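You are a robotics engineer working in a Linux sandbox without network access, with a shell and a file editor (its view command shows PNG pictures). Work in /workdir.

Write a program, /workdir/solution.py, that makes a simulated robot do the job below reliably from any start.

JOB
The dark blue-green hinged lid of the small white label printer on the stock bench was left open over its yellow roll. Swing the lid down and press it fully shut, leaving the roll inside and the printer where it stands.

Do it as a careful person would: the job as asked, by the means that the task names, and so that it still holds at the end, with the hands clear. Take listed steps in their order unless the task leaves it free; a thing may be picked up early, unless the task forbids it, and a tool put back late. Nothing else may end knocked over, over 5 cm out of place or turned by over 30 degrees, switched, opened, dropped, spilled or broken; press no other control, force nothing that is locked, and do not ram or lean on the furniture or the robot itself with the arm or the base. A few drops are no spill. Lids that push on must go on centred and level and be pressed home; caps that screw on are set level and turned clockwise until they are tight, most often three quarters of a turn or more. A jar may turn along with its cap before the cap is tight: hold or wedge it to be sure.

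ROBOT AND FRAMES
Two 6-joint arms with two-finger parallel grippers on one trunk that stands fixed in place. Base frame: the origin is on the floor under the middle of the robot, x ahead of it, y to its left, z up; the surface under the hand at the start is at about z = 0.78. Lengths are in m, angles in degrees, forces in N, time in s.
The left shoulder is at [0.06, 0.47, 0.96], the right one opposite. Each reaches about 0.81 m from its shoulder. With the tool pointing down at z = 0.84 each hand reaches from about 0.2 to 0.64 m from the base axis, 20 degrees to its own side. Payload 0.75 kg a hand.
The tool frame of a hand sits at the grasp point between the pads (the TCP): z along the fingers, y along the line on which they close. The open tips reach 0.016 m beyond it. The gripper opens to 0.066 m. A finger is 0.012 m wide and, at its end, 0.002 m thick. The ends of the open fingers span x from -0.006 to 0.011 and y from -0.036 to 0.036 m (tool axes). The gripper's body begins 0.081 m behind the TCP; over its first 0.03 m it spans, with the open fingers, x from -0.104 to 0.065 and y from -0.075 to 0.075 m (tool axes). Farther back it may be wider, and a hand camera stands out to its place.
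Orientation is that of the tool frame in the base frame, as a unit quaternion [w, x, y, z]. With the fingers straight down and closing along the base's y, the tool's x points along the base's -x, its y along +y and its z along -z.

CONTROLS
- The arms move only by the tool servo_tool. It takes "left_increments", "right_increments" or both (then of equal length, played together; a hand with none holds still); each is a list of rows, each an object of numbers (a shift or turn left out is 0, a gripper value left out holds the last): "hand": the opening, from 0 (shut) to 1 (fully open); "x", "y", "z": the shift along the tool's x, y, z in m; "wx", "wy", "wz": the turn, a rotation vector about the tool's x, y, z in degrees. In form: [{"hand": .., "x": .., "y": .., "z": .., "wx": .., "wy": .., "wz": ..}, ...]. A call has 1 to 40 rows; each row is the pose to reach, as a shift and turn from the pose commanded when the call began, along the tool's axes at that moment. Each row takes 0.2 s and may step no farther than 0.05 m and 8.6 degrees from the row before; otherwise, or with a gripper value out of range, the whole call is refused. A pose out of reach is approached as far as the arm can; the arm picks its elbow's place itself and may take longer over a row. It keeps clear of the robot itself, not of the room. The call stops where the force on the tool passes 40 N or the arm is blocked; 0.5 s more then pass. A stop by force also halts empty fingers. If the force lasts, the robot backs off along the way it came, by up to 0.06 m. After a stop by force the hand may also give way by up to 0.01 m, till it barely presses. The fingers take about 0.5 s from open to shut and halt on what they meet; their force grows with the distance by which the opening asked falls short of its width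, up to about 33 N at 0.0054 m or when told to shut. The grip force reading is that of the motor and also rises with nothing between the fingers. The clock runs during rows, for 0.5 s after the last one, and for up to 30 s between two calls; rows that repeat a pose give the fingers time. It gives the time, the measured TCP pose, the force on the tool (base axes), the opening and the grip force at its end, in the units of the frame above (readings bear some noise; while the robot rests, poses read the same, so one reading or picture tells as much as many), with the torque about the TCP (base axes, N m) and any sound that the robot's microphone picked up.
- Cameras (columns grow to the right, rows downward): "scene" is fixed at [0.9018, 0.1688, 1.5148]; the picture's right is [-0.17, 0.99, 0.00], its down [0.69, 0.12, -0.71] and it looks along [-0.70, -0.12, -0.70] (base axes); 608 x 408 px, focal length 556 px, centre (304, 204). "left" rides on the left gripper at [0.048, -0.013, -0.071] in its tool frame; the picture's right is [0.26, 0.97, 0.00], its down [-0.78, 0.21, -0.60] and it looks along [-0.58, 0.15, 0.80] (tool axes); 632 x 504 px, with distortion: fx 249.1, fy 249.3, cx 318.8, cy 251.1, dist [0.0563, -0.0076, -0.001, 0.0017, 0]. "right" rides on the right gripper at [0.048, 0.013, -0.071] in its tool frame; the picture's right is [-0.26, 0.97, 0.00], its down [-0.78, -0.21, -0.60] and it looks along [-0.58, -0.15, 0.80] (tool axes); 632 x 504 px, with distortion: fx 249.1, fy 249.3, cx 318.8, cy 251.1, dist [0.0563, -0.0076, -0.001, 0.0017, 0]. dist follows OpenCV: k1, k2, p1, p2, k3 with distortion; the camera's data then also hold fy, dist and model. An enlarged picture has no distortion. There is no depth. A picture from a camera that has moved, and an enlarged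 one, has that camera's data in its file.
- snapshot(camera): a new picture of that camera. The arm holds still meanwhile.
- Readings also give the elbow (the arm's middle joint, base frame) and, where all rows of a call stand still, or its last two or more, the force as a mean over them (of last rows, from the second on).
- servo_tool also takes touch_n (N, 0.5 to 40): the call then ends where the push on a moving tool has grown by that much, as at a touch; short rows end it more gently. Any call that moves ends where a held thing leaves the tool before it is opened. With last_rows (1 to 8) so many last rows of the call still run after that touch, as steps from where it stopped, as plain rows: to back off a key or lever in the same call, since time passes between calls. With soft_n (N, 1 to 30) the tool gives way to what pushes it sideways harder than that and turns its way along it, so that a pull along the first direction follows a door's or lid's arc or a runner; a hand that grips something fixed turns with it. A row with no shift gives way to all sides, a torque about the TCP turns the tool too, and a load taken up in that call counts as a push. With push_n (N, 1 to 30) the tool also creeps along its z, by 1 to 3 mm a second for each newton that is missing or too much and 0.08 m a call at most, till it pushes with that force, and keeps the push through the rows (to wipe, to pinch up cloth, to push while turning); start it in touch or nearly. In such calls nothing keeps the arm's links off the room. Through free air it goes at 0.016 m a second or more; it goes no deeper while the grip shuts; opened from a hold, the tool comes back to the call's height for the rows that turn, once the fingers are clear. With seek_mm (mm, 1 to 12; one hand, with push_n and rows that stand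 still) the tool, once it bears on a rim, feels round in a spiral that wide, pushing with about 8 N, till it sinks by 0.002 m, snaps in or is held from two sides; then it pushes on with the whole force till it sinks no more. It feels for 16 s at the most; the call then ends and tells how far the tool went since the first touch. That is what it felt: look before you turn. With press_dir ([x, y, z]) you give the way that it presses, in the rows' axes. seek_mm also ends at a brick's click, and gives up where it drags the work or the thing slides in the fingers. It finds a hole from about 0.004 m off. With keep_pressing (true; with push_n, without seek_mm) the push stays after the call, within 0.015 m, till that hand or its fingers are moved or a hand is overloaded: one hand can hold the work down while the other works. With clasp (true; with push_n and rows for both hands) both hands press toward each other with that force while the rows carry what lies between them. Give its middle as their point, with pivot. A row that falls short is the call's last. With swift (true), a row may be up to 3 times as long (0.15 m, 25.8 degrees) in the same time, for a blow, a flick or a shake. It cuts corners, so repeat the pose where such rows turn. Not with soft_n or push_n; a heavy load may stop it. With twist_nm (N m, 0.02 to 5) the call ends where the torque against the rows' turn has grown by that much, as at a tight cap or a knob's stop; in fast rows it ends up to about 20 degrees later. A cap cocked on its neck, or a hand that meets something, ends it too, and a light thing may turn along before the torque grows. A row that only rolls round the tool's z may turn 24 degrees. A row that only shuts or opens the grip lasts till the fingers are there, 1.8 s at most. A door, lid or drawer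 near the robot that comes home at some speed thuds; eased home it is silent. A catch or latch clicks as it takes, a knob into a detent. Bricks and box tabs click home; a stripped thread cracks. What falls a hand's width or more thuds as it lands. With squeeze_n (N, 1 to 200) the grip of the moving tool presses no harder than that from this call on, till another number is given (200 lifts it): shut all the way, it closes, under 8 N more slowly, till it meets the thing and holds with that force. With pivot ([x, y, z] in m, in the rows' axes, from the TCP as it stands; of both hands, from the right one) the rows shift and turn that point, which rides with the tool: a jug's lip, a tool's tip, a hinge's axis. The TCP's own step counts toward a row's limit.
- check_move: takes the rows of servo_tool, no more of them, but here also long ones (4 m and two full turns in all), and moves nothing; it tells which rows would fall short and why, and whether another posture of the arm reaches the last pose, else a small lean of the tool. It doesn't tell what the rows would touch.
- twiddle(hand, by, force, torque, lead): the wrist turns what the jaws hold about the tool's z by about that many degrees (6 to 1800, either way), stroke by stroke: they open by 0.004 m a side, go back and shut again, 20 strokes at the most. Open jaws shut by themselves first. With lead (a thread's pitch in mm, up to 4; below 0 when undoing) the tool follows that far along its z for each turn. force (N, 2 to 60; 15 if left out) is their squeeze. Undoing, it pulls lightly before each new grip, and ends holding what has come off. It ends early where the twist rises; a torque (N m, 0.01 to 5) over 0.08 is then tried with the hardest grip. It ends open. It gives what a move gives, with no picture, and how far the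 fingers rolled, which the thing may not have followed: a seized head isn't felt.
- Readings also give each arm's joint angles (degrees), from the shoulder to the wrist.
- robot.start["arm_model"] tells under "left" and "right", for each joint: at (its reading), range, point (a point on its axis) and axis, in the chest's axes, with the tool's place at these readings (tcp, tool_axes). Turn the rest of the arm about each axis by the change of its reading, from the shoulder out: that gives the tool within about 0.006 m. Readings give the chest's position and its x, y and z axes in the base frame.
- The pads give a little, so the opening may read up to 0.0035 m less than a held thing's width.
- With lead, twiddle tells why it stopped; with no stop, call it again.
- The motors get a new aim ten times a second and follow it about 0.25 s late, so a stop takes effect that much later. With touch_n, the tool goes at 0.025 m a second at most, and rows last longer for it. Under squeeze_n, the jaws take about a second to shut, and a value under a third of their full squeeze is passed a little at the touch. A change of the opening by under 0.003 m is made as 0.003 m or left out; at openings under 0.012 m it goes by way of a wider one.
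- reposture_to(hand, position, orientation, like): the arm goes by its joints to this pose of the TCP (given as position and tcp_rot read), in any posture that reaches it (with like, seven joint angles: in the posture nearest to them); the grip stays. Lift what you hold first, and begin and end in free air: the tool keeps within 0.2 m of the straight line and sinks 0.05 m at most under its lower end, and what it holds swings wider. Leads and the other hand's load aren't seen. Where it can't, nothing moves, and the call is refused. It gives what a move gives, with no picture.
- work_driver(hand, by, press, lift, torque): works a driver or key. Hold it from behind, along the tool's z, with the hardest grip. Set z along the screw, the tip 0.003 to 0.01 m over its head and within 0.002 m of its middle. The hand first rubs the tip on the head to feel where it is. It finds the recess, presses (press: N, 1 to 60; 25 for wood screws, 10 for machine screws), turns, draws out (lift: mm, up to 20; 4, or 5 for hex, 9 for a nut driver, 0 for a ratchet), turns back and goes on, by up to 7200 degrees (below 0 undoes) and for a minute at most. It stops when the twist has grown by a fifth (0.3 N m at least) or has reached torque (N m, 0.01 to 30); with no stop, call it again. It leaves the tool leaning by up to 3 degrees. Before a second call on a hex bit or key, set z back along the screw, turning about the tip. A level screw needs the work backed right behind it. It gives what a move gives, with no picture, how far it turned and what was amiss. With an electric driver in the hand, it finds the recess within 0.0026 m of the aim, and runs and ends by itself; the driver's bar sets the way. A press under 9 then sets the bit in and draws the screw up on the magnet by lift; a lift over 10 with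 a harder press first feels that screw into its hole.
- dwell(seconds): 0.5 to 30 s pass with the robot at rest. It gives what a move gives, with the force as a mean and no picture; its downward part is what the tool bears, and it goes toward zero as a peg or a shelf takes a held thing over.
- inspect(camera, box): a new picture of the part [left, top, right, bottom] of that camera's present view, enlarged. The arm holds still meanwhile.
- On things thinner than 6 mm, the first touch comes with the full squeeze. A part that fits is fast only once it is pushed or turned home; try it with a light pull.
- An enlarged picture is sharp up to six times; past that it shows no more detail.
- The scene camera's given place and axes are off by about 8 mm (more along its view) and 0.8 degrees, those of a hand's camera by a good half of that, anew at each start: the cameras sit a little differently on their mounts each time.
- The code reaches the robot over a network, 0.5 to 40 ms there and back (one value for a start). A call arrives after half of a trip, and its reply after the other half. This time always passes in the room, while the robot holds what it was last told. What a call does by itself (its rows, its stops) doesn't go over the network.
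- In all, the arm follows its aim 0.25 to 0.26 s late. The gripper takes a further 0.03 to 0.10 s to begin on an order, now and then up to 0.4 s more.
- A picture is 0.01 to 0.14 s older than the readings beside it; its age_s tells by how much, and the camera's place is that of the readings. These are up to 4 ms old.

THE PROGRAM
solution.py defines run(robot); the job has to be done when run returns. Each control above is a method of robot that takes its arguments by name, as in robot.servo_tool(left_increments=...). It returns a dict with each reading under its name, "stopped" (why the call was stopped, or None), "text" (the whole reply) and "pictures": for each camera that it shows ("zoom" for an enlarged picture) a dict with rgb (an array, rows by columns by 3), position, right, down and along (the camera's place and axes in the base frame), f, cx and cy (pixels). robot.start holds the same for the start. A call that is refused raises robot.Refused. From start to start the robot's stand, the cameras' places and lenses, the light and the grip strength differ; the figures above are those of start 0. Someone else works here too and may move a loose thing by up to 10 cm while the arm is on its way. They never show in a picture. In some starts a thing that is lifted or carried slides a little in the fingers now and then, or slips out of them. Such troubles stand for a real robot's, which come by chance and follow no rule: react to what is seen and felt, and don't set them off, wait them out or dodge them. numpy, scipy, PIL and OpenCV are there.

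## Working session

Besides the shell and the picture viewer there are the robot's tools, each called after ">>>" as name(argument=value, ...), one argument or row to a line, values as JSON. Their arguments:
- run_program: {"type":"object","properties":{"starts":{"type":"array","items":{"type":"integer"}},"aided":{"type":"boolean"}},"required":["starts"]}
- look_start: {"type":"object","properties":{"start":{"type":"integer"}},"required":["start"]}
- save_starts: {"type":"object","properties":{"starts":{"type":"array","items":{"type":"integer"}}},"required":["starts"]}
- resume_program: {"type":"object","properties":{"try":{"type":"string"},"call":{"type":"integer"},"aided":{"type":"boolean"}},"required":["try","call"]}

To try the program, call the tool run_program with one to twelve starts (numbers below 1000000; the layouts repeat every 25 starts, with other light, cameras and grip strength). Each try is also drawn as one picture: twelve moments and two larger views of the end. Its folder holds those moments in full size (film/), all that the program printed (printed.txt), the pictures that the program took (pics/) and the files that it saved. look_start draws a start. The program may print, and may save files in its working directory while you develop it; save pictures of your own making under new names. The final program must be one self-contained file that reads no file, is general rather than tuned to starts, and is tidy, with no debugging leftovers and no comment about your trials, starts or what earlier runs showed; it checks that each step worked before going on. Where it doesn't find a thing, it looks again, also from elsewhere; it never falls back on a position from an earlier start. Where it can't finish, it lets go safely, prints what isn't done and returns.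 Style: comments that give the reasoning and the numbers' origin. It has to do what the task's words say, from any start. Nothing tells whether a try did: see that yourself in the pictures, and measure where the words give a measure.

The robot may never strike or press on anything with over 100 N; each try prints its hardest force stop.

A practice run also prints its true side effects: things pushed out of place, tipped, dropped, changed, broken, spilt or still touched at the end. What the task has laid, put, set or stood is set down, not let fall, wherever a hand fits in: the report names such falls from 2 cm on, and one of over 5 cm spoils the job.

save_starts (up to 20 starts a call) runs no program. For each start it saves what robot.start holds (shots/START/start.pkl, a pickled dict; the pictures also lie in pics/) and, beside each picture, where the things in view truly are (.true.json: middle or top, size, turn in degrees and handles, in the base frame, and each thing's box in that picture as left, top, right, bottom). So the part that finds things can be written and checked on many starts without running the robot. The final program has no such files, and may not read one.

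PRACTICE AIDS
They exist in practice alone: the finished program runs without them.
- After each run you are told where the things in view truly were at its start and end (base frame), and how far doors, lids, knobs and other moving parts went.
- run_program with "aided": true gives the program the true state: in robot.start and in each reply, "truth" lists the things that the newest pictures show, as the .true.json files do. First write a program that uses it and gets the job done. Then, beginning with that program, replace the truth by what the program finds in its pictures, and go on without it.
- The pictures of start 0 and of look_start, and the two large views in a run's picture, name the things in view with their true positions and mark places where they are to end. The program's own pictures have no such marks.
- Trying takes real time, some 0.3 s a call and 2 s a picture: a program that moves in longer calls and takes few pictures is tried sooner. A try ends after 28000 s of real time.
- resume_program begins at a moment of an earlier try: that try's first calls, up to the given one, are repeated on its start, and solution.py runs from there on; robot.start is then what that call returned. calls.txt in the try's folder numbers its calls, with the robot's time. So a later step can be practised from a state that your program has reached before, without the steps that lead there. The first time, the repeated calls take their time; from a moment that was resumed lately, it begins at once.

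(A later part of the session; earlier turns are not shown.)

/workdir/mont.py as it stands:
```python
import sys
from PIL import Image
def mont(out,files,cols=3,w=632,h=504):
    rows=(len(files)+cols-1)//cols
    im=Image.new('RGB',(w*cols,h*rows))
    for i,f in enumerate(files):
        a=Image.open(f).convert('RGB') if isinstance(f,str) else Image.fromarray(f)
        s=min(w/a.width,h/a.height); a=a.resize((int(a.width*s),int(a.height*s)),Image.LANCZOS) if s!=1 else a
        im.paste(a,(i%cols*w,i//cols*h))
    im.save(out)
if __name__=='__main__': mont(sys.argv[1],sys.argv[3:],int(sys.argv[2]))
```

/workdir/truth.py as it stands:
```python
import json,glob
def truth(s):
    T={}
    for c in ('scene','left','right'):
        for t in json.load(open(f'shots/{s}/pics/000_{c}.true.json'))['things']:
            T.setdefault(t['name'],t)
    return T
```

View /workdir/pics/a.png

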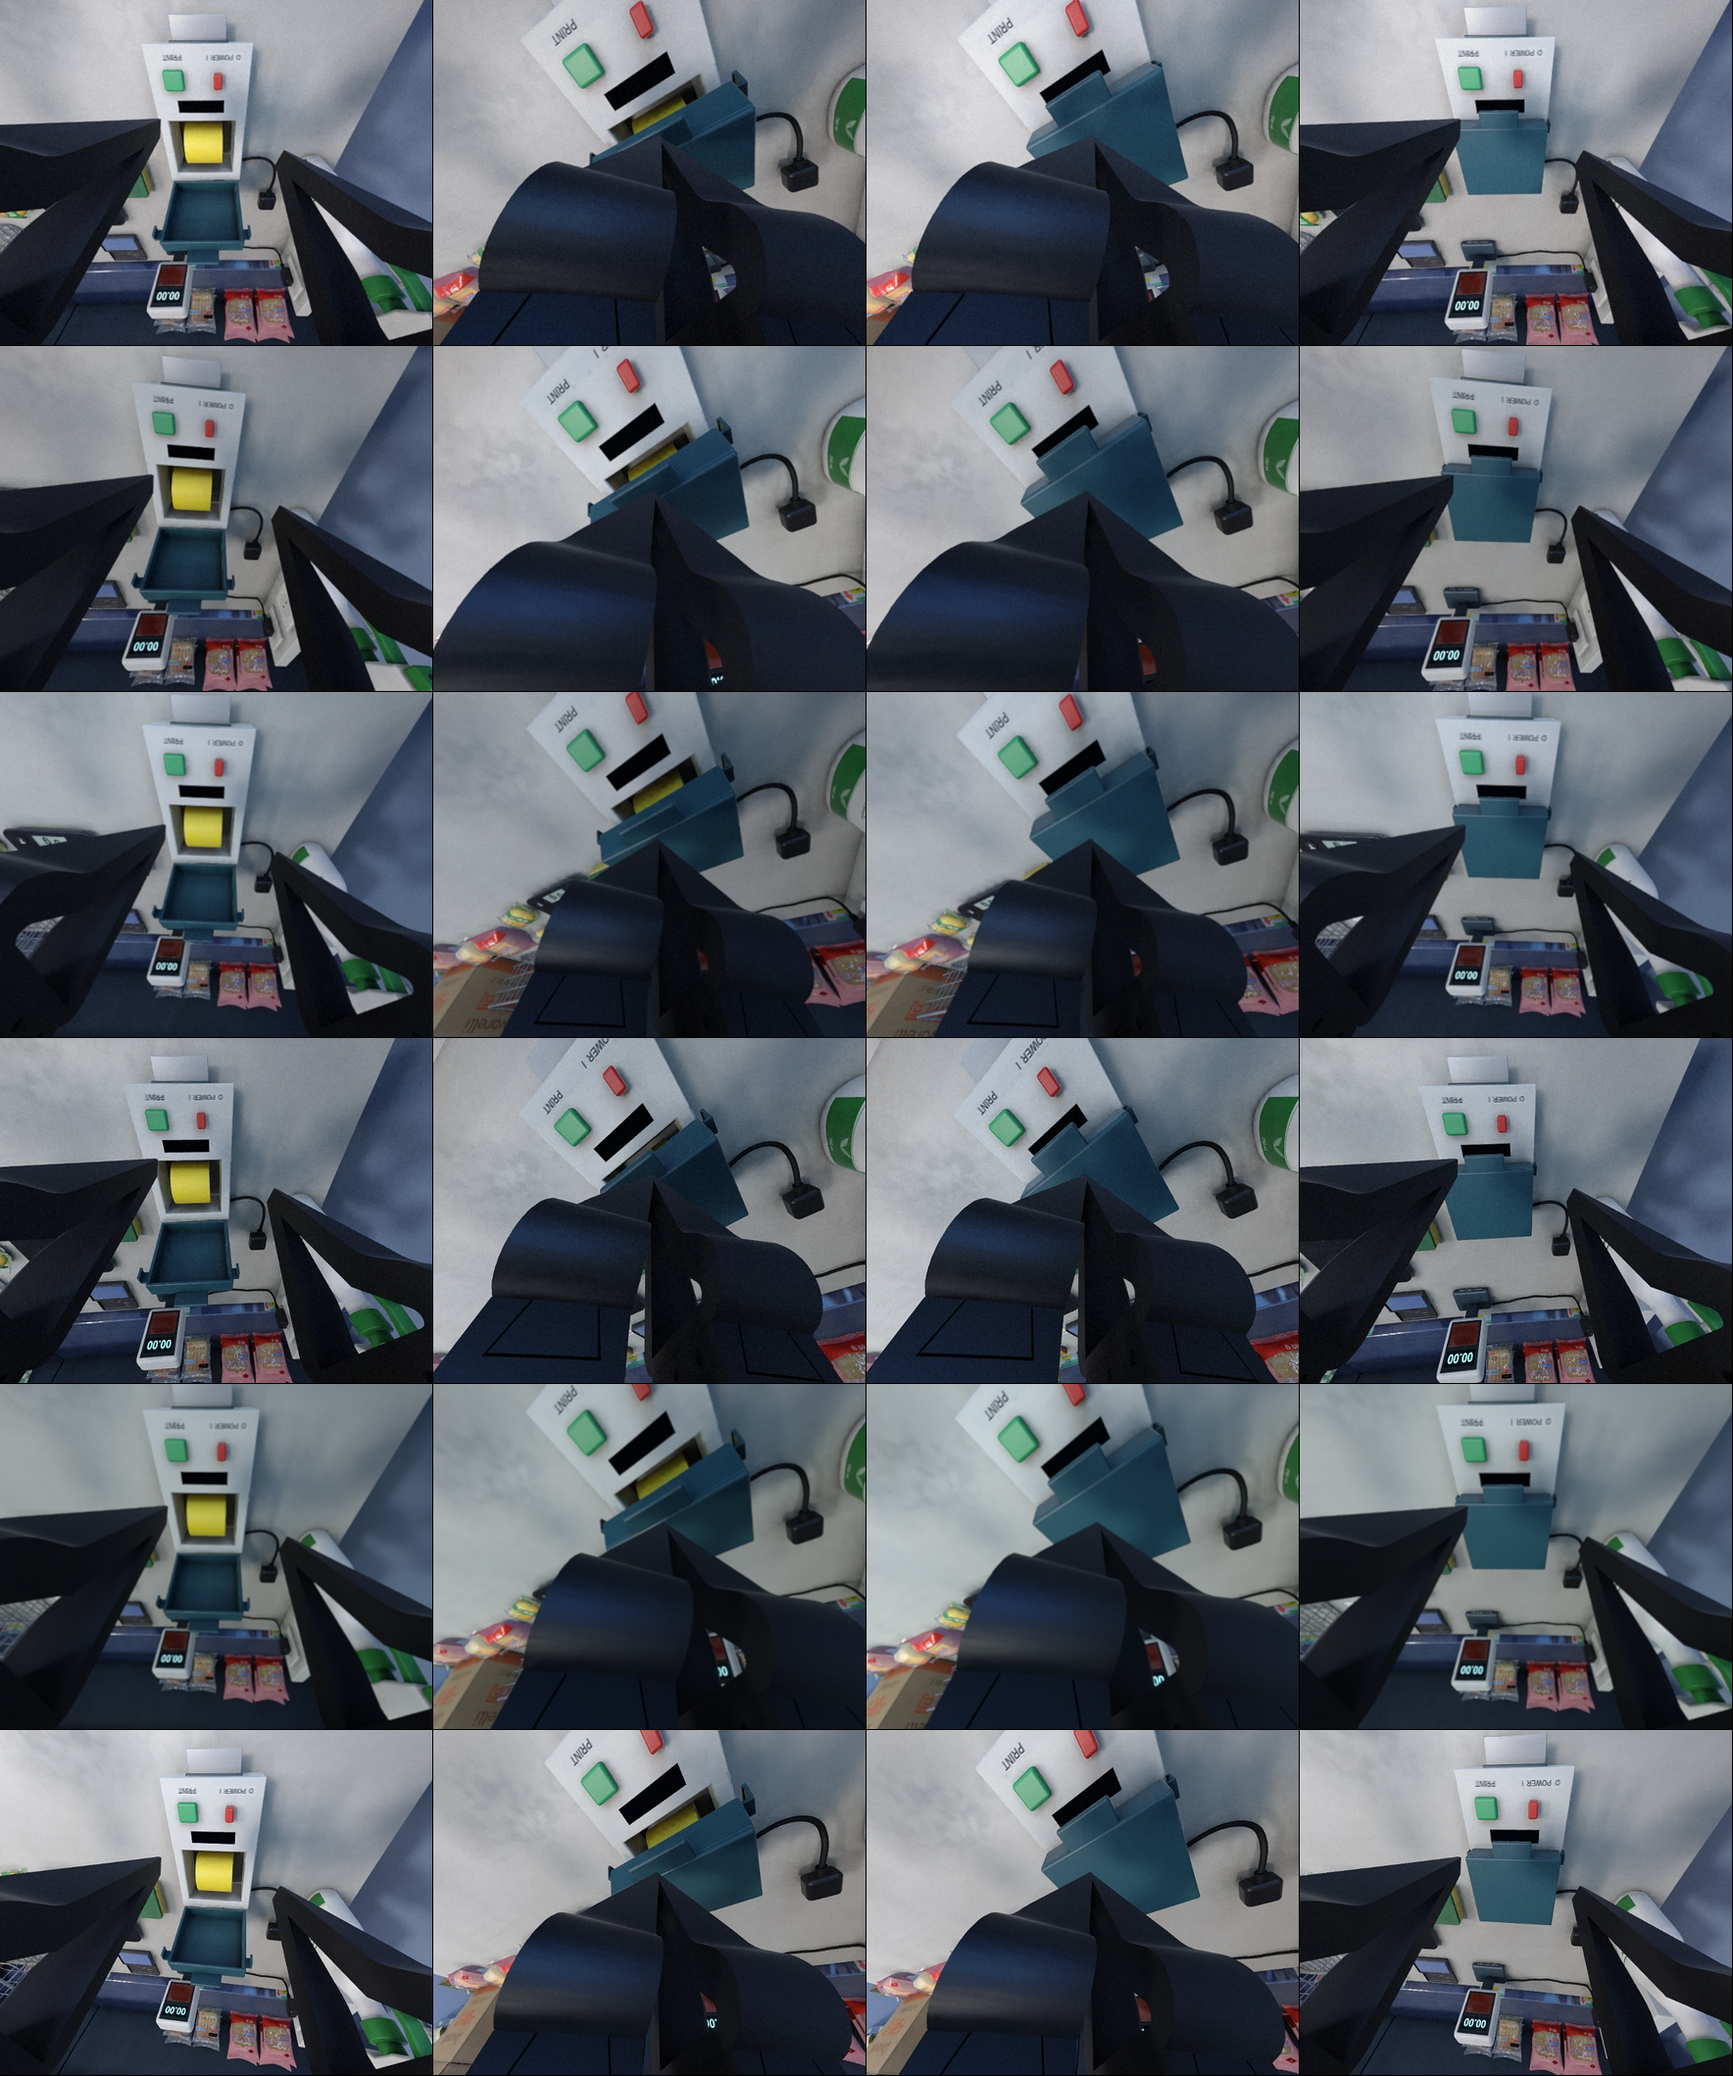

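```bash
cd /workdir; cat > vision.py <<'E'
import itertools
from collections import namedtuple

import cv2
import numpy as np
from scipy.optimize import least_squares
from scipy.spatial.transform import Rotation

# ---------------------------------------------------------------- the printer
# Its frame: origin in the middle of the hinge, x from the keys towards the
# hinge, z up. Parts are boxes (x, y and z ranges), measured in pictures of the
# printer; the lid and its grip tab are given shut and swing about y.
PARTS = {
    "key": ((-0.1645, -0.1415), (-0.0415, -0.0185), (-0.002, 0.005)),
    "switch": ((-0.161, -0.145), (0.017, 0.027), (-0.002, 0.012)),
    "display": ((-0.130, -0.114), (-0.030, 0.030), (-0.002, -0.002)),
    "lid": ((-0.108, -0.003), (-0.055, 0.055), (0.0, 0.030)),
    "tab": ((-0.126, -0.108), (-0.021, 0.021), (0.024, 0.029)),
}
SWINGING = ("lid", "tab")
HINGE_Z = 0.78 + 0.072  # the bench top plus the hinge's height over it

Printer = namedtuple("Printer", "hinge yaw lid support")


def swung(points, lid):
    """Points of the shut lid, with the lid opened by that many degrees."""
    return Rotation.from_euler("y", lid, degrees=True).apply(points)


def placed(points, hinge, yaw):
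    """Points of the printer's frame, in the base frame."""
    return Rotation.from_euler("z", yaw, degrees=True).apply(points) + hinge


def corners(part):
    return np.array(list(itertools.product(*PARTS[part])))


class View:
    """One picture without distortion or colour cast, and its camera."""

    def __init__(self, picture, tcp=None):
        self.position = np.array(picture["position"], float)
        self.axes = np.array([picture[k] for k in ("right", "down", "along")], float).T
        self.focal = np.array([picture["f"], picture.get("fy", picture["f"])], float)
        self.centre = np.array([picture["cx"], picture["cy"]], float)
        self.pivot = self.position if tcp is None else np.array(tcp, float)
        self.doubt = 1.0 if tcp is None else 4.0
        rgb = np.ascontiguousarray(picture["rgb"])
        if picture.get("dist") is not None:
            matrix = np.diag([*self.focal, 1.0])
            matrix[:2, 2] = self.centre
            rgb = cv2.undistort(rgb, matrix, np.array(picture["dist"], float))
        rgb = cv2.GaussianBlur(rgb.astype(np.float32), (0, 0), 0.8)
        pale = rgb.min(axis=2)
        rgb /= np.maximum(np.median(rgb[pale >= np.percentile(pale, 85)], axis=0), 1.0)
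        self.pale = rgb.min(axis=2)
        r, g, b = np.log(rgb + 0.04).transpose(2, 0, 1)
        bright = rgb.max(axis=2)
        teal = (g - r > 0.2) & (b - g > -0.1) & (b - g < 0.8 * (g - r)) & (bright < 0.8)
        self.colour = {
            "key": (g - r > 0.3) & (g - b > 0.12) & (bright > 0.3),
            "switch": (r - g > 0.4) & (r - b > 0.4) & (bright > 0.3),
            "display": bright < 0.25,
            "lid": teal,
            "tab": teal,
            "roll": (r - b > 0.45) & (g - b > 0.45) & (bright > 0.3),
            "deck": (self.pale > 0.55) & (self.pale > 0.7 * bright),
        }

    def pixels(self, points, error=(0.0, 0.0, 0.0)):
        """Where base-frame points show, with the camera turned by its error."""
        undo = Rotation.from_rotvec(error, degrees=True).inv()
        seen = (undo.apply(points - self.pivot) + self.pivot - self.position) @ self.axes
        return self.centre + self.focal * seen[:, :2] / np.maximum(seen[:, 2:], 0.01)

    def on_level(self, pixels, z):
        """The points at height z that show at these pixels."""
        flat = (pixels - self.centre) / self.focal
        rays = np.c_[flat, np.ones(len(flat))] @ self.axes.T
        return self.position + rays * (z - self.position[2]) / np.minimum(rays[:, 2:], -0.05)

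    def blobs(self, part):
        """Base-frame middles of the patches that have this part's colour and about its size."""
        _, _, stats, middles = cv2.connectedComponentsWithStats(self.colour[part].astype(np.uint8))
        places = self.on_level(middles[1:], HINGE_Z + np.mean(PARTS[part][2]))
        depth = (places - self.position) @ self.axes[:, 2]
        side = np.sqrt(stats[1:, cv2.CC_STAT_AREA]) * depth / self.focal[0]
        return places[(side > 0.006) & (side < 0.035)]


def read(image, pixels):
    """The image's values at these pixels; 0 outside it."""
    spots = np.asarray(pixels, np.float32)
    values = cv2.remap(image.astype(np.float32), spots.reshape(1, -1, 2), None, cv2.INTER_LINEAR)
    return values.reshape(spots.shape[:-1])


def shown(view, state, points, swings=False):
    """Pixels of printer points. state: hinge x, y, z, yaw, lid angle, camera error."""
    points = np.array(points, float)
    points[swings] = swung(points, state[4])[swings]
    return view.pixels(placed(points, state[:3], state[3]), state[5:])


def hull(view, state, part):
    """A part's outline: its corners in order, in the printer's frame and as pixels."""
    points = corners(part)
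    pixels = shown(view, state, points, part in SWINGING).astype(np.float32)
    order = cv2.convexHull(pixels, returnPoints=False).ravel()
    return points[order], pixels[order]


def find_edges(view, state, parts, reach):
    """Edge pixels within reach of the parts' outlines, and the share that was found."""
    hulls = {part: hull(view, state, part) for part in parts}
    steps = np.arange(-reach - 3, reach + 3.1, 0.5)
    found, share = [], {}
    for part, (ring, outline) in hulls.items():
        points, normals = [], []
        for a, b, pa, pb in zip(ring, np.roll(ring, -1, 0), outline, np.roll(outline, -1, 0)):
            length = np.linalg.norm(pb - pa)
            if length > 4:
                t = np.linspace(0.2, 0.8, int(np.clip(length / 6, 2, 10)))[:, None]
                points += list(a + t * (b - a))
                normals += [np.array([pb[1] - pa[1], pa[0] - pb[0]]) / length] * len(t)
        share[part] = 0.0
        if not points:
            continue
        points, normals = np.array(points), np.array(normals)
        pixels = shown(view, state, points, part in SWINGING)
        free = np.array([all(cv2.pointPolygonTest(hulls[other][1], tuple(p), True) < -2
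                             for other in hulls if other != part) for p in pixels])
        lines = pixels[:, None] + steps[None, :, None] * normals[:, None]
        pale, mine = read(view.pale, lines), read(view.colour[part], lines)
        rise = (pale[:, 8:-4] - pale[:, 4:-8]) * (mine[:, :-12] > 0.5) * (pale[:, 12:] > 0.45)
        best = rise.argmax(axis=1)
        good = free & (rise.max(axis=1) > 0.12)
        edges = lines[np.arange(len(lines)), best + 6]
        share[part] = good.sum() / max(free.sum(), 1)
        found += [(*p, *n, *e, part in SWINGING)
                  for p, n, e in zip(points[good], normals[good], edges[good])]
    return np.array(found).reshape(-1, 8), share


def refine(view, state, parts, reaches, prior, doubt):
    """Move the model until its outlines lie on the edges in the picture."""
    for reach in reaches:
        edges, share = find_edges(view, state, parts, reach)
        if len(edges) < 10:
            break

        def misses(trial):
            gaps = shown(view, trial, edges[:, :3], edges[:, 7] > 0) - edges[:, 5:7]
            gaps = (gaps * edges[:, 3:5]).sum(axis=1)
            scale = max(reach / 4, 1.0)
            return np.r_[np.arctan(gaps / scale), (trial - prior) / doubt]

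        state = least_squares(misses, state, x_scale=[0.003] * 3 + [1.0] * 5, max_nfev=12).x
    return state


def lid_cover(view, state):
    """The lid-coloured area within the lid's outline, less the pale area within it."""
    mask = np.zeros(view.pale.shape, np.uint8)
    for part in SWINGING:
        cv2.fillConvexPoly(mask, np.round(hull(view, state, part)[1]).astype(np.int32), 1)
    inside = mask > 0
    return int(view.colour["lid"][inside].sum()) - int(view.colour["deck"][inside].sum())


def candidates(view):
    """States in which a green and a red patch are the printer's key and switch."""
    key_at, switch_at = corners("key").mean(axis=0), corners("switch").mean(axis=0)
    deck = [(x, y, -0.002) for x, y in itertools.product((-0.178, -0.153), (-0.05, 0.0, 0.048))]
    display = [(-0.126, y, -0.002) for y in np.linspace(-0.024, 0.024, 7)]
    for key, switch in itertools.product(view.blobs("key"), view.blobs("switch")):
        dx, dy, _ = switch - key
        if abs(np.hypot(dx, dy) / np.linalg.norm(switch_at - key_at) - 1) > 0.35:
            continue
        yaw = np.degrees(np.arctan2(-dx, dy))
        hinge = placed(-(key_at + switch_at) / 2, (key + switch) / 2, yaw)
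        state = np.r_[hinge[:2], HINGE_Z, yaw, np.zeros(4)]
        if (read(view.colour["deck"], shown(view, state, deck)).mean() > 0.6
                and read(view.colour["display"], shown(view, state, display)).mean() > 0.25):
            yield state


def find_printer(view, yaw=None, debug=None):
    best = None
    for state in candidates(view):
        prior, doubt = state.copy(), np.array([1, 1, 0.015, 100, 1000] + [view.doubt] * 3)
        if yaw is not None and abs(yaw - state[3]) < 12:
            prior[3], doubt[3] = yaw, 1.0
        state = refine(view, state, ("key", "switch", "display"), (6, 3), prior, doubt)
        trials = [np.r_[state[:4], lid, state[5:]] for lid in range(0, 106, 5)]
        state = max(trials, key=lambda trial: lid_cover(view, trial))
        state = refine(view, state, PARTS, (16, 10, 6, 3, 3), prior, doubt)
        _, share = find_edges(view, state, PARTS, 2)
        if debug is not None: debug.append((state, share))
        support = np.mean(list(share.values()))
        if best is None or support > best.support:
            best = Printer(state[:3], state[3], state[4], support)
    return best
E
cat > data.py <<'E'
import pickle,glob,numpy as np,cv2
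from truth import truth
import vision as V
def runs(pat='runs/005_start*'):
    for d in sorted(glob.glob(pat)):
        pv,log=pickle.load(open(d+'/log.pkl','rb'))
        for t,c,z in log:
            T={x['name']:x for x in z['truth']}
            yield d[5:],t,c,V.View(z['pictures'][c],None if c=='scene' else z[c+'_position']),pv,T.get('printer lid',{}).get('now'),z['pictures'][c]
def shots(S=range(40)):
    for s in S:
        z=pickle.load(open(f'shots/{s}/start.pkl','rb')); pv=np.array(truth(s)['printer lid']['pivot'])
        for c in ('scene','left','right'):
            yield s,'start',c,V.View(z['pictures'][c],None if c=='scene' else z[c+'_position']),pv,100.1,z['pictures'][c]
def draw(view,state,pic):
    rgb=np.ascontiguousarray(pic['rgb'])
    if 'dist' in pic:
        K=np.diag([*view.focal,1.]);K[:2,2]=view.centre; rgb=cv2.undistort(rgb,K,np.array(pic['dist']))
    rgb=cv2.resize(rgb,None,fx=2,fy=2)
    if state is not None:
        for p in V.PARTS: cv2.polylines(rgb,[np.round(V.hull(view,state,p)[1]*2+.5).astype(np.int32)],True,(255,0,255),1)
    return rgb
E
cat > t1.py <<'E'
from data import *
import time
np.set_printoptions(precision=1,suppress=True,linewidth=200,floatmode='fixed')
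for d,t,c,v,pv,lid,pic in runs():
    if t not in('look','end','half'): continue
    D=[];t0=time.process_time();p=V.find_printer(v,debug=D)
    if p is None: print(d,t,c,None);continue
    s,sh=D[0]
    print(d,t,c,len(D),(s[:3]-pv)*1e3,'yaw %.1f lid %.1f/%s'%(s[3],s[4],lid),s[5:],np.array(list(sh.values())),'%.2fs'%(time.process_time()-t0))
E
python3 t1.py
```

```text
Traceback (most recent call last):
  File "/workdir/t1.py", line 4, in <module>
    for d,t,c,v,pv,lid,pic in runs():
                              ~~~~^^
  File "/workdir/data.py", line 9, in runs
    yield d[5:],t,c,V.View(z['pictures'][c],None if c=='scene' else z[c+'_position']),pv,T.get('printer lid',{}).get('now'),z['pictures'][c]
                                                                    ~^^^^^^^^^^^^^^^
KeyError: 'left_position'
```

```bash
cd /workdir; python3 - <<'E'
import pickle
pv,log=pickle.load(open('runs/005_start0/log.pkl','rb')); print({k:v for k,v in log[0][2].items() if k not in('pictures','truth')})
s=open('data.py').read()
s=s.replace("""        for t,c,z in log:
""","""        z0=pickle.load(open('shots/%s/start.pkl'%d.split('start')[1],'rb')); ax=lambda p:np.array([p[k] for k in('right','down','along')]).T
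        p0=z0['pictures']['left']; off=(np.array(z0['left_position'])-p0['position'])@ax(p0)
        for t,c,z in log:
            z[c+'_position']=z['pictures'][c]['position']+ax(z['pictures'][c])@off
""")
open('data.py','w').write(s)
E
python3 t1.py
```

```text
{'stopped': None, 'text': 'taken', 'taken': ''}
005_start0 look left 1 [-0.1  5.9 -0.1] yaw 0.3 lid 97.1/100.1 [ 0.3 -0.9  0.0] [1.0 1.0 1.0 0.9 0.4] 0.12s
005_start0 look scene 1 [-13.1   4.5  -3.1] yaw -0.3 lid 112.0/100.1 [0.6 0.5 0.0] [1.0 1.0 1.0 0.4 0.0] 0.12s
005_start0 half left 1 [-1.4  7.6  2.7] yaw 0.5 lid 21.7/20.8 [ 0.5 -1.0  0.0] [1.0 0.9 1.0 0.2 0.0] 0.13s
005_start0 end left 1 [-1.3  7.4  0.1] yaw 0.6 lid 1.8/-0.0 [ 0.3 -0.9  0.0] [1.0 1.0 1.0 0.7 0.5] 0.10s
005_start0 end scene None
005_start1 look left 1 [ -4.1 -12.5   4.8] yaw -4.3 lid 98.7/100.1 [ 1.5 -0.1  0.0] [1.0 1.0 1.0 0.9 0.2] 0.11s
005_start1 look scene 1 [-30.5   2.9 -10.4] yaw 1.0 lid 103.2/100.1 [-0.1  0.8 -0.0] [1.0 1.0 1.0 0.4 0.0] 0.10s
005_start1 half left 1 [-3.6 -8.0  5.3] yaw -4.2 lid 21.0/20.8 [ 2.2 -0.1  0.0] [0.9 0.8 1.0 0.3 0.0] 0.12s
005_start1 end left 1 [ -2.6 -12.5   5.0] yaw -4.2 lid 1.0/-0.0 [ 1.2 -0.7  0.0] [1.0 1.0 1.0 0.7 0.5] 0.11s
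005_start1 end scene None
005_start10 look left 1 [-3.4 -5.7 -1.7] yaw 0.8 lid 97.9/100.1 [2.9 2.1 0.0] [1.0 1.0 1.0 0.9 0.4] 0.12s
005_start10 look scene 1 [-7.8  2.6 -2.5] yaw 0.2 lid 100.0/100.1 [0.2 0.2 0.0] [1.0 1.0 1.0 0.6 0.0] 0.10s
005_start10 half left 1 [-6.4 -6.0 -1.4] yaw 0.9 lid 20.9/19.3 [3.4 2.8 0.0] [1.0 0.7 1.0 0.2 0.1] 0.11s
005_start10 end left 1 [-2.5 -5.9 -2.0] yaw 1.0 lid 1.2/-0.0 [2.6 1.8 0.0] [1.0 1.0 1.0 0.6 1.0] 0.10s
005_start10 end scene 1 [-8.5  4.6  2.4] yaw 0.7 lid -3.4/-0.0 [0.1 0.1 0.0] [1.0 1.0 0.9 0.6 0.0] 0.10s
005_start14 look left 1 [-2.5  6.6 -2.1] yaw 0.3 lid 97.6/100.1 [ 2.2 -1.5  0.0] [1.0 1.0 1.0 0.9 0.2] 0.10s
005_start14 look scene 1 [-8.1 -7.2  7.9] yaw -0.1 lid 101.1/100.1 [-0.0  0.2 -0.0] [1.0 1.0 0.9 0.5 0.0] 0.09s
005_start14 half left None
005_start14 end left 1 [-2.0  7.2 -0.2] yaw 0.5 lid 1.0/-0.0 [ 2.1 -2.0 -0.0] [1.0 1.0 1.0 0.7 0.5] 0.11s
005_start14 end scene None
005_start18 look left 1 [ 5.7  4.8 -2.1] yaw 0.5 lid 97.3/100.1 [-2.5  0.6 -0.0] [1.0 1.0 1.0 0.9 0.2] 0.11s
005_start18 look scene None
005_start18 half left None
005_start18 end left 1 [ 4.6  7.2 -0.0] yaw 0.9 lid 1.0/-0.0 [-2.5  0.2 -0.0] [1.0 1.0 1.0 0.7 0.5] 0.11s
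005_start18 end scene None
005_start2 look left 1 [ 3.2 -2.2 -4.2] yaw -1.6 lid 98.1/100.1 [ 1.9 -1.8  0.0] [1.0 1.0 1.0 0.9 0.3] 0.11s
005_start2 look scene 1 [ -9.5 -12.8  -0.8] yaw 1.3 lid 101.7/100.1 [ 0.0  0.3 -0.0] [1.0 1.0 1.0 0.2 0.0] 0.09s
005_start2 half left None
005_start2 end left 1 [ 4.5 -0.9 -4.3] yaw -1.4 lid 0.6/-0.0 [ 2.2 -2.0 -0.0] [1.0 1.0 1.0 0.6 0.5] 0.09s
005_start2 end scene None
```

```bash
cd /workdir; cat > dims.py <<'E'
from data import *
from scipy.optimize import least_squares
items=[(v,lid,pic,t) for d,t,c,v,pv,lid,pic in runs() if c=='left' and t in('look','end','ajar','shut','half')]
S=[]
for v,lid,pic,t in items:
    D=[];p=V.find_printer(v,debug=D)
    if p is not None: s=D[0][0].copy(); s[4]=lid; S.append([v,s,pic,t])
names=dict(kx=.0115,ky=.0115,kz=.005,sx=.008,sy=.005,sz=.012,d0=-.130,d1=-.114,dw=.03,L=.108,u0=.003,lw=.055,n0=0.,H=.03,tu=.126,tw=.021,t0=.024,t1=.029)
def parts(p): return dict(key=((-.153-p['kx'],-.153+p['kx']),(-.03-p['ky'],-.03+p['ky']),(-.002,p['kz'])),switch=((-.153-p['sx'],-.153+p['sx']),(.022-p['sy'],.022+p['sy']),(-.002,p['sz'])),
  display=((p['d0'],p['d1']),(-p['dw'],p['dw']),(-.002,-.00199)),lid=((-p['L'],-p['u0']),(-p['lw'],p['lw']),(p['n0'],p['H'])),tab=((-p['tu'],-p['L']),(-p['tw'],p['tw']),(p['t0'],p['t1'])))
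x0=np.array(list(names.values())); x=x0.copy()
for it in range(4):
    V.PARTS.update(parts(dict(zip(names,x)))); E=[]
    for v,s,_,_ in S:
        e,_=V.find_edges(v,s,V.PARTS,(6,4,3,3)[it]); idx=[];fr=[]
        for row in e:
            for j,(k,b) in enumerate(V.PARTS.items()):
                b=np.array(b); f=(row[:3]-b[:,0])/(b[:,1]-b[:,0])
                if (f>-1e-4).all() and (f<1+1e-4).all() and (k in V.SWINGING)==(row[7]>0): idx.append(j);fr.append(f);break
        E.append((e,np.array(idx),np.array(fr)))
    def one(i,xx,q):
        v,s=S[i][:2]; e,idx,fr=E[i]; B=np.array(list(parts(dict(zip(names,xx))).values()))[idx]; P=B[:,:,0]+fr*(B[:,:,1]-B[:,:,0])
        t=s.copy(); t[[0,1,2,3,5,6]]+=q*[1e-3,1e-3,1e-3,1,1,1]
        return ((V.shown(v,t,P,e[:,7]>0)-e[:,5:7])*e[:,3:5]).sum(1),t
    def res(y): return np.concatenate([one(i,y[:len(x)]*1e-3,y[len(x)+6*i:len(x)+6*i+6])[0] for i in range(len(S))]+[(y[:len(x)]-x0*1e3)/1.])
    r=least_squares(res,np.r_[x*1e3,np.zeros(6*len(S))],loss='soft_l1',f_scale=.7,max_nfev=8)
    x=r.x[:len(x)]*1e-3
    for i in range(len(S)): S[i][1]=one(i,x,r.x[len(x)+6*i:len(x)+6*i+6])[1]
    print({k:round(float(a),4) for k,a in zip(names,x)},np.median(abs(r.fun)))
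V.PARTS.update(parts(dict(zip(names,x))))
from mont import mont
mont('pics/a.png',[draw(v,s,pic)[0:800,300:1000] for v,s,pic,t in S[:5] if t!='shut'],4,480,550)
E
python3 dims.py
```

```text
{'kx': 0.0107, 'ky': 0.0116, 'kz': 0.0051, 'sx': 0.0077, 'sy': 0.0049, 'sz': 0.0122, 'd0': -0.1304, 'd1': -0.1148, 'dw': 0.0301, 'L': 0.108, 'u0': 0.0021, 'lw': 0.0555, 'n0': -0.0006, 'H': 0.0294, 'tu': 0.1256, 'tw': 0.0217, 't0': 0.024, 't1': 0.0298} 0.22341903673481595
{'kx': 0.0107, 'ky': 0.0116, 'kz': 0.0045, 'sx': 0.0077, 'sy': 0.0049, 'sz': 0.0119, 'd0': -0.1305, 'd1': -0.115, 'dw': 0.03, 'L': 0.1076, 'u0': 0.0017, 'lw': 0.0555, 'n0': -0.0006, 'H': 0.0285, 'tu': 0.1255, 'tw': 0.0214, 't0': 0.024, 't1': 0.0298} 0.1297127064043943
{'kx': 0.0108, 'ky': 0.0118, 'kz': 0.0039, 'sx': 0.0077, 'sy': 0.0049, 'sz': 0.0119, 'd0': -0.1305, 'd1': -0.115, 'dw': 0.0299, 'L': 0.1076, 'u0': 0.0017, 'lw': 0.0555, 'n0': -0.0008, 'H': 0.0285, 'tu': 0.1256, 'tw': 0.0213, 't0': 0.0241, 't1': 0.0295} 0.08279191428556605
{'kx': 0.0108, 'ky': 0.0118, 'kz': 0.0033, 'sx': 0.0077, 'sy': 0.0049, 'sz': 0.0117, 'd0': -0.1305, 'd1': -0.1151, 'dw': 0.0299, 'L': 0.1077, 'u0': 0.0019, 'lw': 0.0555, 'n0': -0.0009, 'H': 0.0288, 'tu': 0.1257, 'tw': 0.0213, 't0': 0.0241, 't1': 0.0293} 0.07359968589795698
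```

View /workdir/pics/a.png

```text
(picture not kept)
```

```bash
cd /workdir; python3 - <<'E'
s=open('vision.py').read()
a=s.index('PARTS = {'); b=s.index('SWINGING =')
s=s[:a]+'''PARTS = {
    "key": ((-0.1638, -0.1422), (-0.0417, -0.0183), (-0.002, 0.004)),
    "switch": ((-0.1607, -0.1453), (0.0171, 0.0269), (-0.002, 0.0118)),
    "display": ((-0.1305, -0.1151), (-0.030, 0.030), (-0.002, -0.002)),
    "lid": ((-0.1077, -0.002), (-0.0555, 0.0555), (-0.001, 0.0288)),
    "tab": ((-0.1257, -0.1077), (-0.0213, 0.0213), (0.024, 0.0293)),
}
'''+s[b:]
open('vision.py','w').write(s)
E
cat > t1.py <<'E'
from data import *
np.set_printoptions(precision=1,suppress=True,linewidth=200,floatmode='fixed')
R={}
for d,t,c,v,pv,lid,pic in runs():
    if c!='left' or t=='down': continue
    p=V.find_printer(v)
    R.setdefault(t,[]).append(np.nan if p is None else p.lid-lid)
for t in R: print(t,np.array(R[t]))
line=''
for d,t,c,v,pv,lid,pic in shots():
    D=[];p=V.find_printer(v,debug=D)
    if c=='scene': line='%2d '%d
    line+='| %-44s'%('-' if p is None else '%d %4.0f %4.0f %4.0f yaw%5.1f lid%4.0f sup %.2f'%(len(D),*(p.hinge-pv)*1e3,p.yaw,p.lid,p.support))
    if c=='right': print(line.rstrip())
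E
python3 t1.py
```

```text
look [ 0.0  0.8  0.1  0.6 -0.2  0.4]
half [0.2 0.5 0.9 nan nan nan]
ajar [nan 0.1 0.5 nan nan nan]
shut [0.2 0.2 0.4 nan nan nan]
end [0.1 0.3 0.2 0.3 0.2 0.5]
 0 | 1   -7    1   -1 yaw -0.6 lid 112 sup 0.68  | 1   -3    6   -2 yaw  0.1 lid 103 sup 0.63  | 1  -12   16  -11 yaw  3.3 lid  74 sup 0.58
 1 | 1  -25    3   -8 yaw  0.6 lid 103 sup 0.68  | 1  -11  -20    2 yaw -4.6 lid  99 sup 0.75  | 1  -15   28  -13 yaw  4.4 lid 103 sup 0.67
 2 | 1   -9  -14   -1 yaw  1.1 lid 102 sup 0.64  | 1   -8   -7  -11 yaw -2.4 lid 129 sup 0.64  | 1   16  -15   -1 yaw -2.3 lid  98 sup 0.49
 3 | 1  -19   15  -11 yaw -0.0 lid 102 sup 0.68  | 1    0   12   -2 yaw  3.2 lid 103 sup 0.72  | 1   15  -27   -6 yaw -3.7 lid  97 sup 0.35
 4 | 1    4   10   -5 yaw -0.3 lid 101 sup 0.63  | 1   14    1   -8 yaw  2.1 lid 105 sup 0.70  | 1   -3   -6   -3 yaw  0.2 lid  98 sup 0.68
 5 | 1  -20    2   -9 yaw -1.5 lid 112 sup 0.63  | 1   -4   -5    4 yaw -1.4 lid 103 sup 0.46  | -
 6 | 1  -22    3  -12 yaw  0.1 lid 102 sup 0.69  | 1    5    3   -8 yaw  1.3 lid 100 sup 0.70  | 1   -2  -17   -5 yaw -1.1 lid  98 sup 0.42
 7 | 1  -20   -4   -6 yaw -0.2 lid 111 sup 0.64  | 1   -6    6    6 yaw  1.0 lid  -0 sup 0.50  | 1  -13    3    3 yaw  1.4 lid 100 sup 0.68
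 8 | 1   -4   11    3 yaw -0.7 lid 100 sup 0.98  | 1   -8  -11    0 yaw -2.3 lid  98 sup 0.53  | -
 9 | 1  -17   -2    1 yaw  1.0 lid 101 sup 0.67  | -                                           | -
10 | 1  -15    3   -3 yaw  0.4 lid 100 sup 0.87  | 1    1   -4   -6 yaw  0.5 lid   0 sup 0.58  | 1   -4   10   -6 yaw  0.7 lid  99 sup 0.75
11 | 1  -22   -3  -12 yaw  1.0 lid 111 sup 0.63  | 1    3    2   -1 yaw -0.6 lid 101 sup 0.71  | -
12 | 1  -25    2    1 yaw  0.0 lid 112 sup 0.68  | -                                           | 1    5   -4    1 yaw -1.0 lid 102 sup 0.42
13 | 1  -14    7   -5 yaw -0.4 lid 112 sup 0.55  | 1    7    1   -3 yaw  2.4 lid 102 sup 0.76  | 1    1   -3  -10 yaw  0.4 lid  99 sup 0.70
14 | 1   -9   -7    8 yaw -0.2 lid 101 sup 0.68  | 1   -6    6   -5 yaw -0.2 lid  96 sup 0.69  | -
15 | 1  -18   -2   12 yaw  0.5 lid 100 sup 0.98  | 1    1   -9   -9 yaw -0.1 lid 100 sup 0.67  | -
16 | 1  -22    8   -7 yaw -0.0 lid 102 sup 0.70  | -                                           | -
17 | 1   -5    6   -5 yaw -0.5 lid 110 sup 0.66  | 1  -14   -2    5 yaw  1.4 lid 100 sup 0.78  | -
18 | -                                           | 1    8   13   -5 yaw  0.5 lid 102 sup 0.62  | -
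19 | 1  -20  -10  -10 yaw  0.9 lid 111 sup 0.65  | 1   -3   -1   -5 yaw  0.4 lid 100 sup 0.56  | -
20 | 1   -4   20   -9 yaw -0.7 lid  99 sup 1.00  | 1   -2    2   -5 yaw  0.6 lid 104 sup 0.64  | -
21 | 1  -19   -1   -8 yaw -2.1 lid 113 sup 0.62  | 1   -7   -5  -13 yaw -1.2 lid 101 sup 0.61  | -
22 | 1  -17   -8   -6 yaw  0.4 lid 112 sup 0.64  | 1    5   -1   -5 yaw -1.6 lid 108 sup 0.42  | 1  -13    2    2 yaw  2.3 lid 108 sup 0.48
23 | 1   -3   -1   -2 yaw  0.1 lid 101 sup 0.65  | -                                           | 1  -16   17   -4 yaw  4.0 lid  -0 sup 0.56
24 | 1   -7   -8    1 yaw -0.3 lid 100 sup 0.91  | 1   -3    8   -6 yaw  2.0 lid 100 sup 0.69  | -
25 | 1   -8   -4    2 yaw -0.3 lid 113 sup 0.62  | 1   -1    6   -3 yaw  0.2 lid 100 sup 0.64  | 1   -7   11  -10 yaw  3.3 lid 100 sup 0.61
26 | 1  -11   -3    2 yaw  0.2 lid 112 sup 0.60  | 1  -12  -15    3 yaw -4.2 lid 101 sup 0.70  | 1  -10   17   -7 yaw  5.3 lid 114 sup 0.67
27 | 1  -28   -4   -0 yaw -0.4 lid 113 sup 0.60  | 1   -5  -11   -9 yaw -2.2 lid 107 sup 0.67  | -
28 | 1  -11   -4   -6 yaw -0.1 lid 112 sup 0.64  | 1    9   12  -11 yaw  2.6 lid 100 sup 0.82  | -
29 | 1  -10    4   -7 yaw  0.7 lid 102 sup 0.70  | 1   12   11   -6 yaw  2.4 lid  99 sup 0.78  | 1   -1   -9   -1 yaw -0.8 lid  99 sup 0.71
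30 | -                                           | 1    0   -8   -3 yaw -2.1 lid 112 sup 0.67  | 1    5  -17   -4 yaw -0.2 lid  97 sup 0.59
31 | 1   -4   16   -1 yaw -1.4 lid 100 sup 1.00  | 1    2    9  -11 yaw  1.0 lid 112 sup 0.68  | 1    2   -9   -8 yaw -0.9 lid 100 sup 0.41
32 | 1  -16    9   -9 yaw -0.3 lid 110 sup 0.69  | 1   -4    8   -6 yaw  0.7 lid 102 sup 0.72  | 1   -6    3   -3 yaw  1.1 lid 100 sup 0.68
33 | 1  -16   -1   -2 yaw  0.5 lid 102 sup 0.70  | -                                           | -
34 | 1  -29    3   -3 yaw -0.1 lid 112 sup 0.67  | 1    6  -11   -3 yaw -3.0 lid 101 sup 0.82  | 1    9   -7   -5 yaw -3.2 lid 104 sup 0.37
35 | 1  -35    9   -8 yaw -0.2 lid 104 sup 0.65  | 1    3    4   -9 yaw  0.1 lid 130 sup 0.67  | 1   -8    6   -6 yaw  0.6 lid 100 sup 0.75
36 | 1   -7   -4    2 yaw -0.7 lid 101 sup 0.89  | 1    7    1   -8 yaw -0.8 lid 108 sup 0.59  | -
37 | 1    1    4    2 yaw -0.1 lid 101 sup 0.70  | -                                           | 1    6   -0   -8 yaw -1.4 lid 100 sup 0.44
38 | 1   -5    1   -4 yaw  0.9 lid 101 sup 0.73  | 1    4   -7   -6 yaw  2.0 lid 109 sup 0.67  | 1    1   -2  -13 yaw  0.1 lid  99 sup 0.66
39 | 1   -2    6    6 yaw -1.0 lid 111 sup 0.64  | 1   -5   -4   -3 yaw  0.3 lid 101 sup 0.65  | 1   -3    7   -2 yaw  1.3 lid 100 sup 0.55
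```

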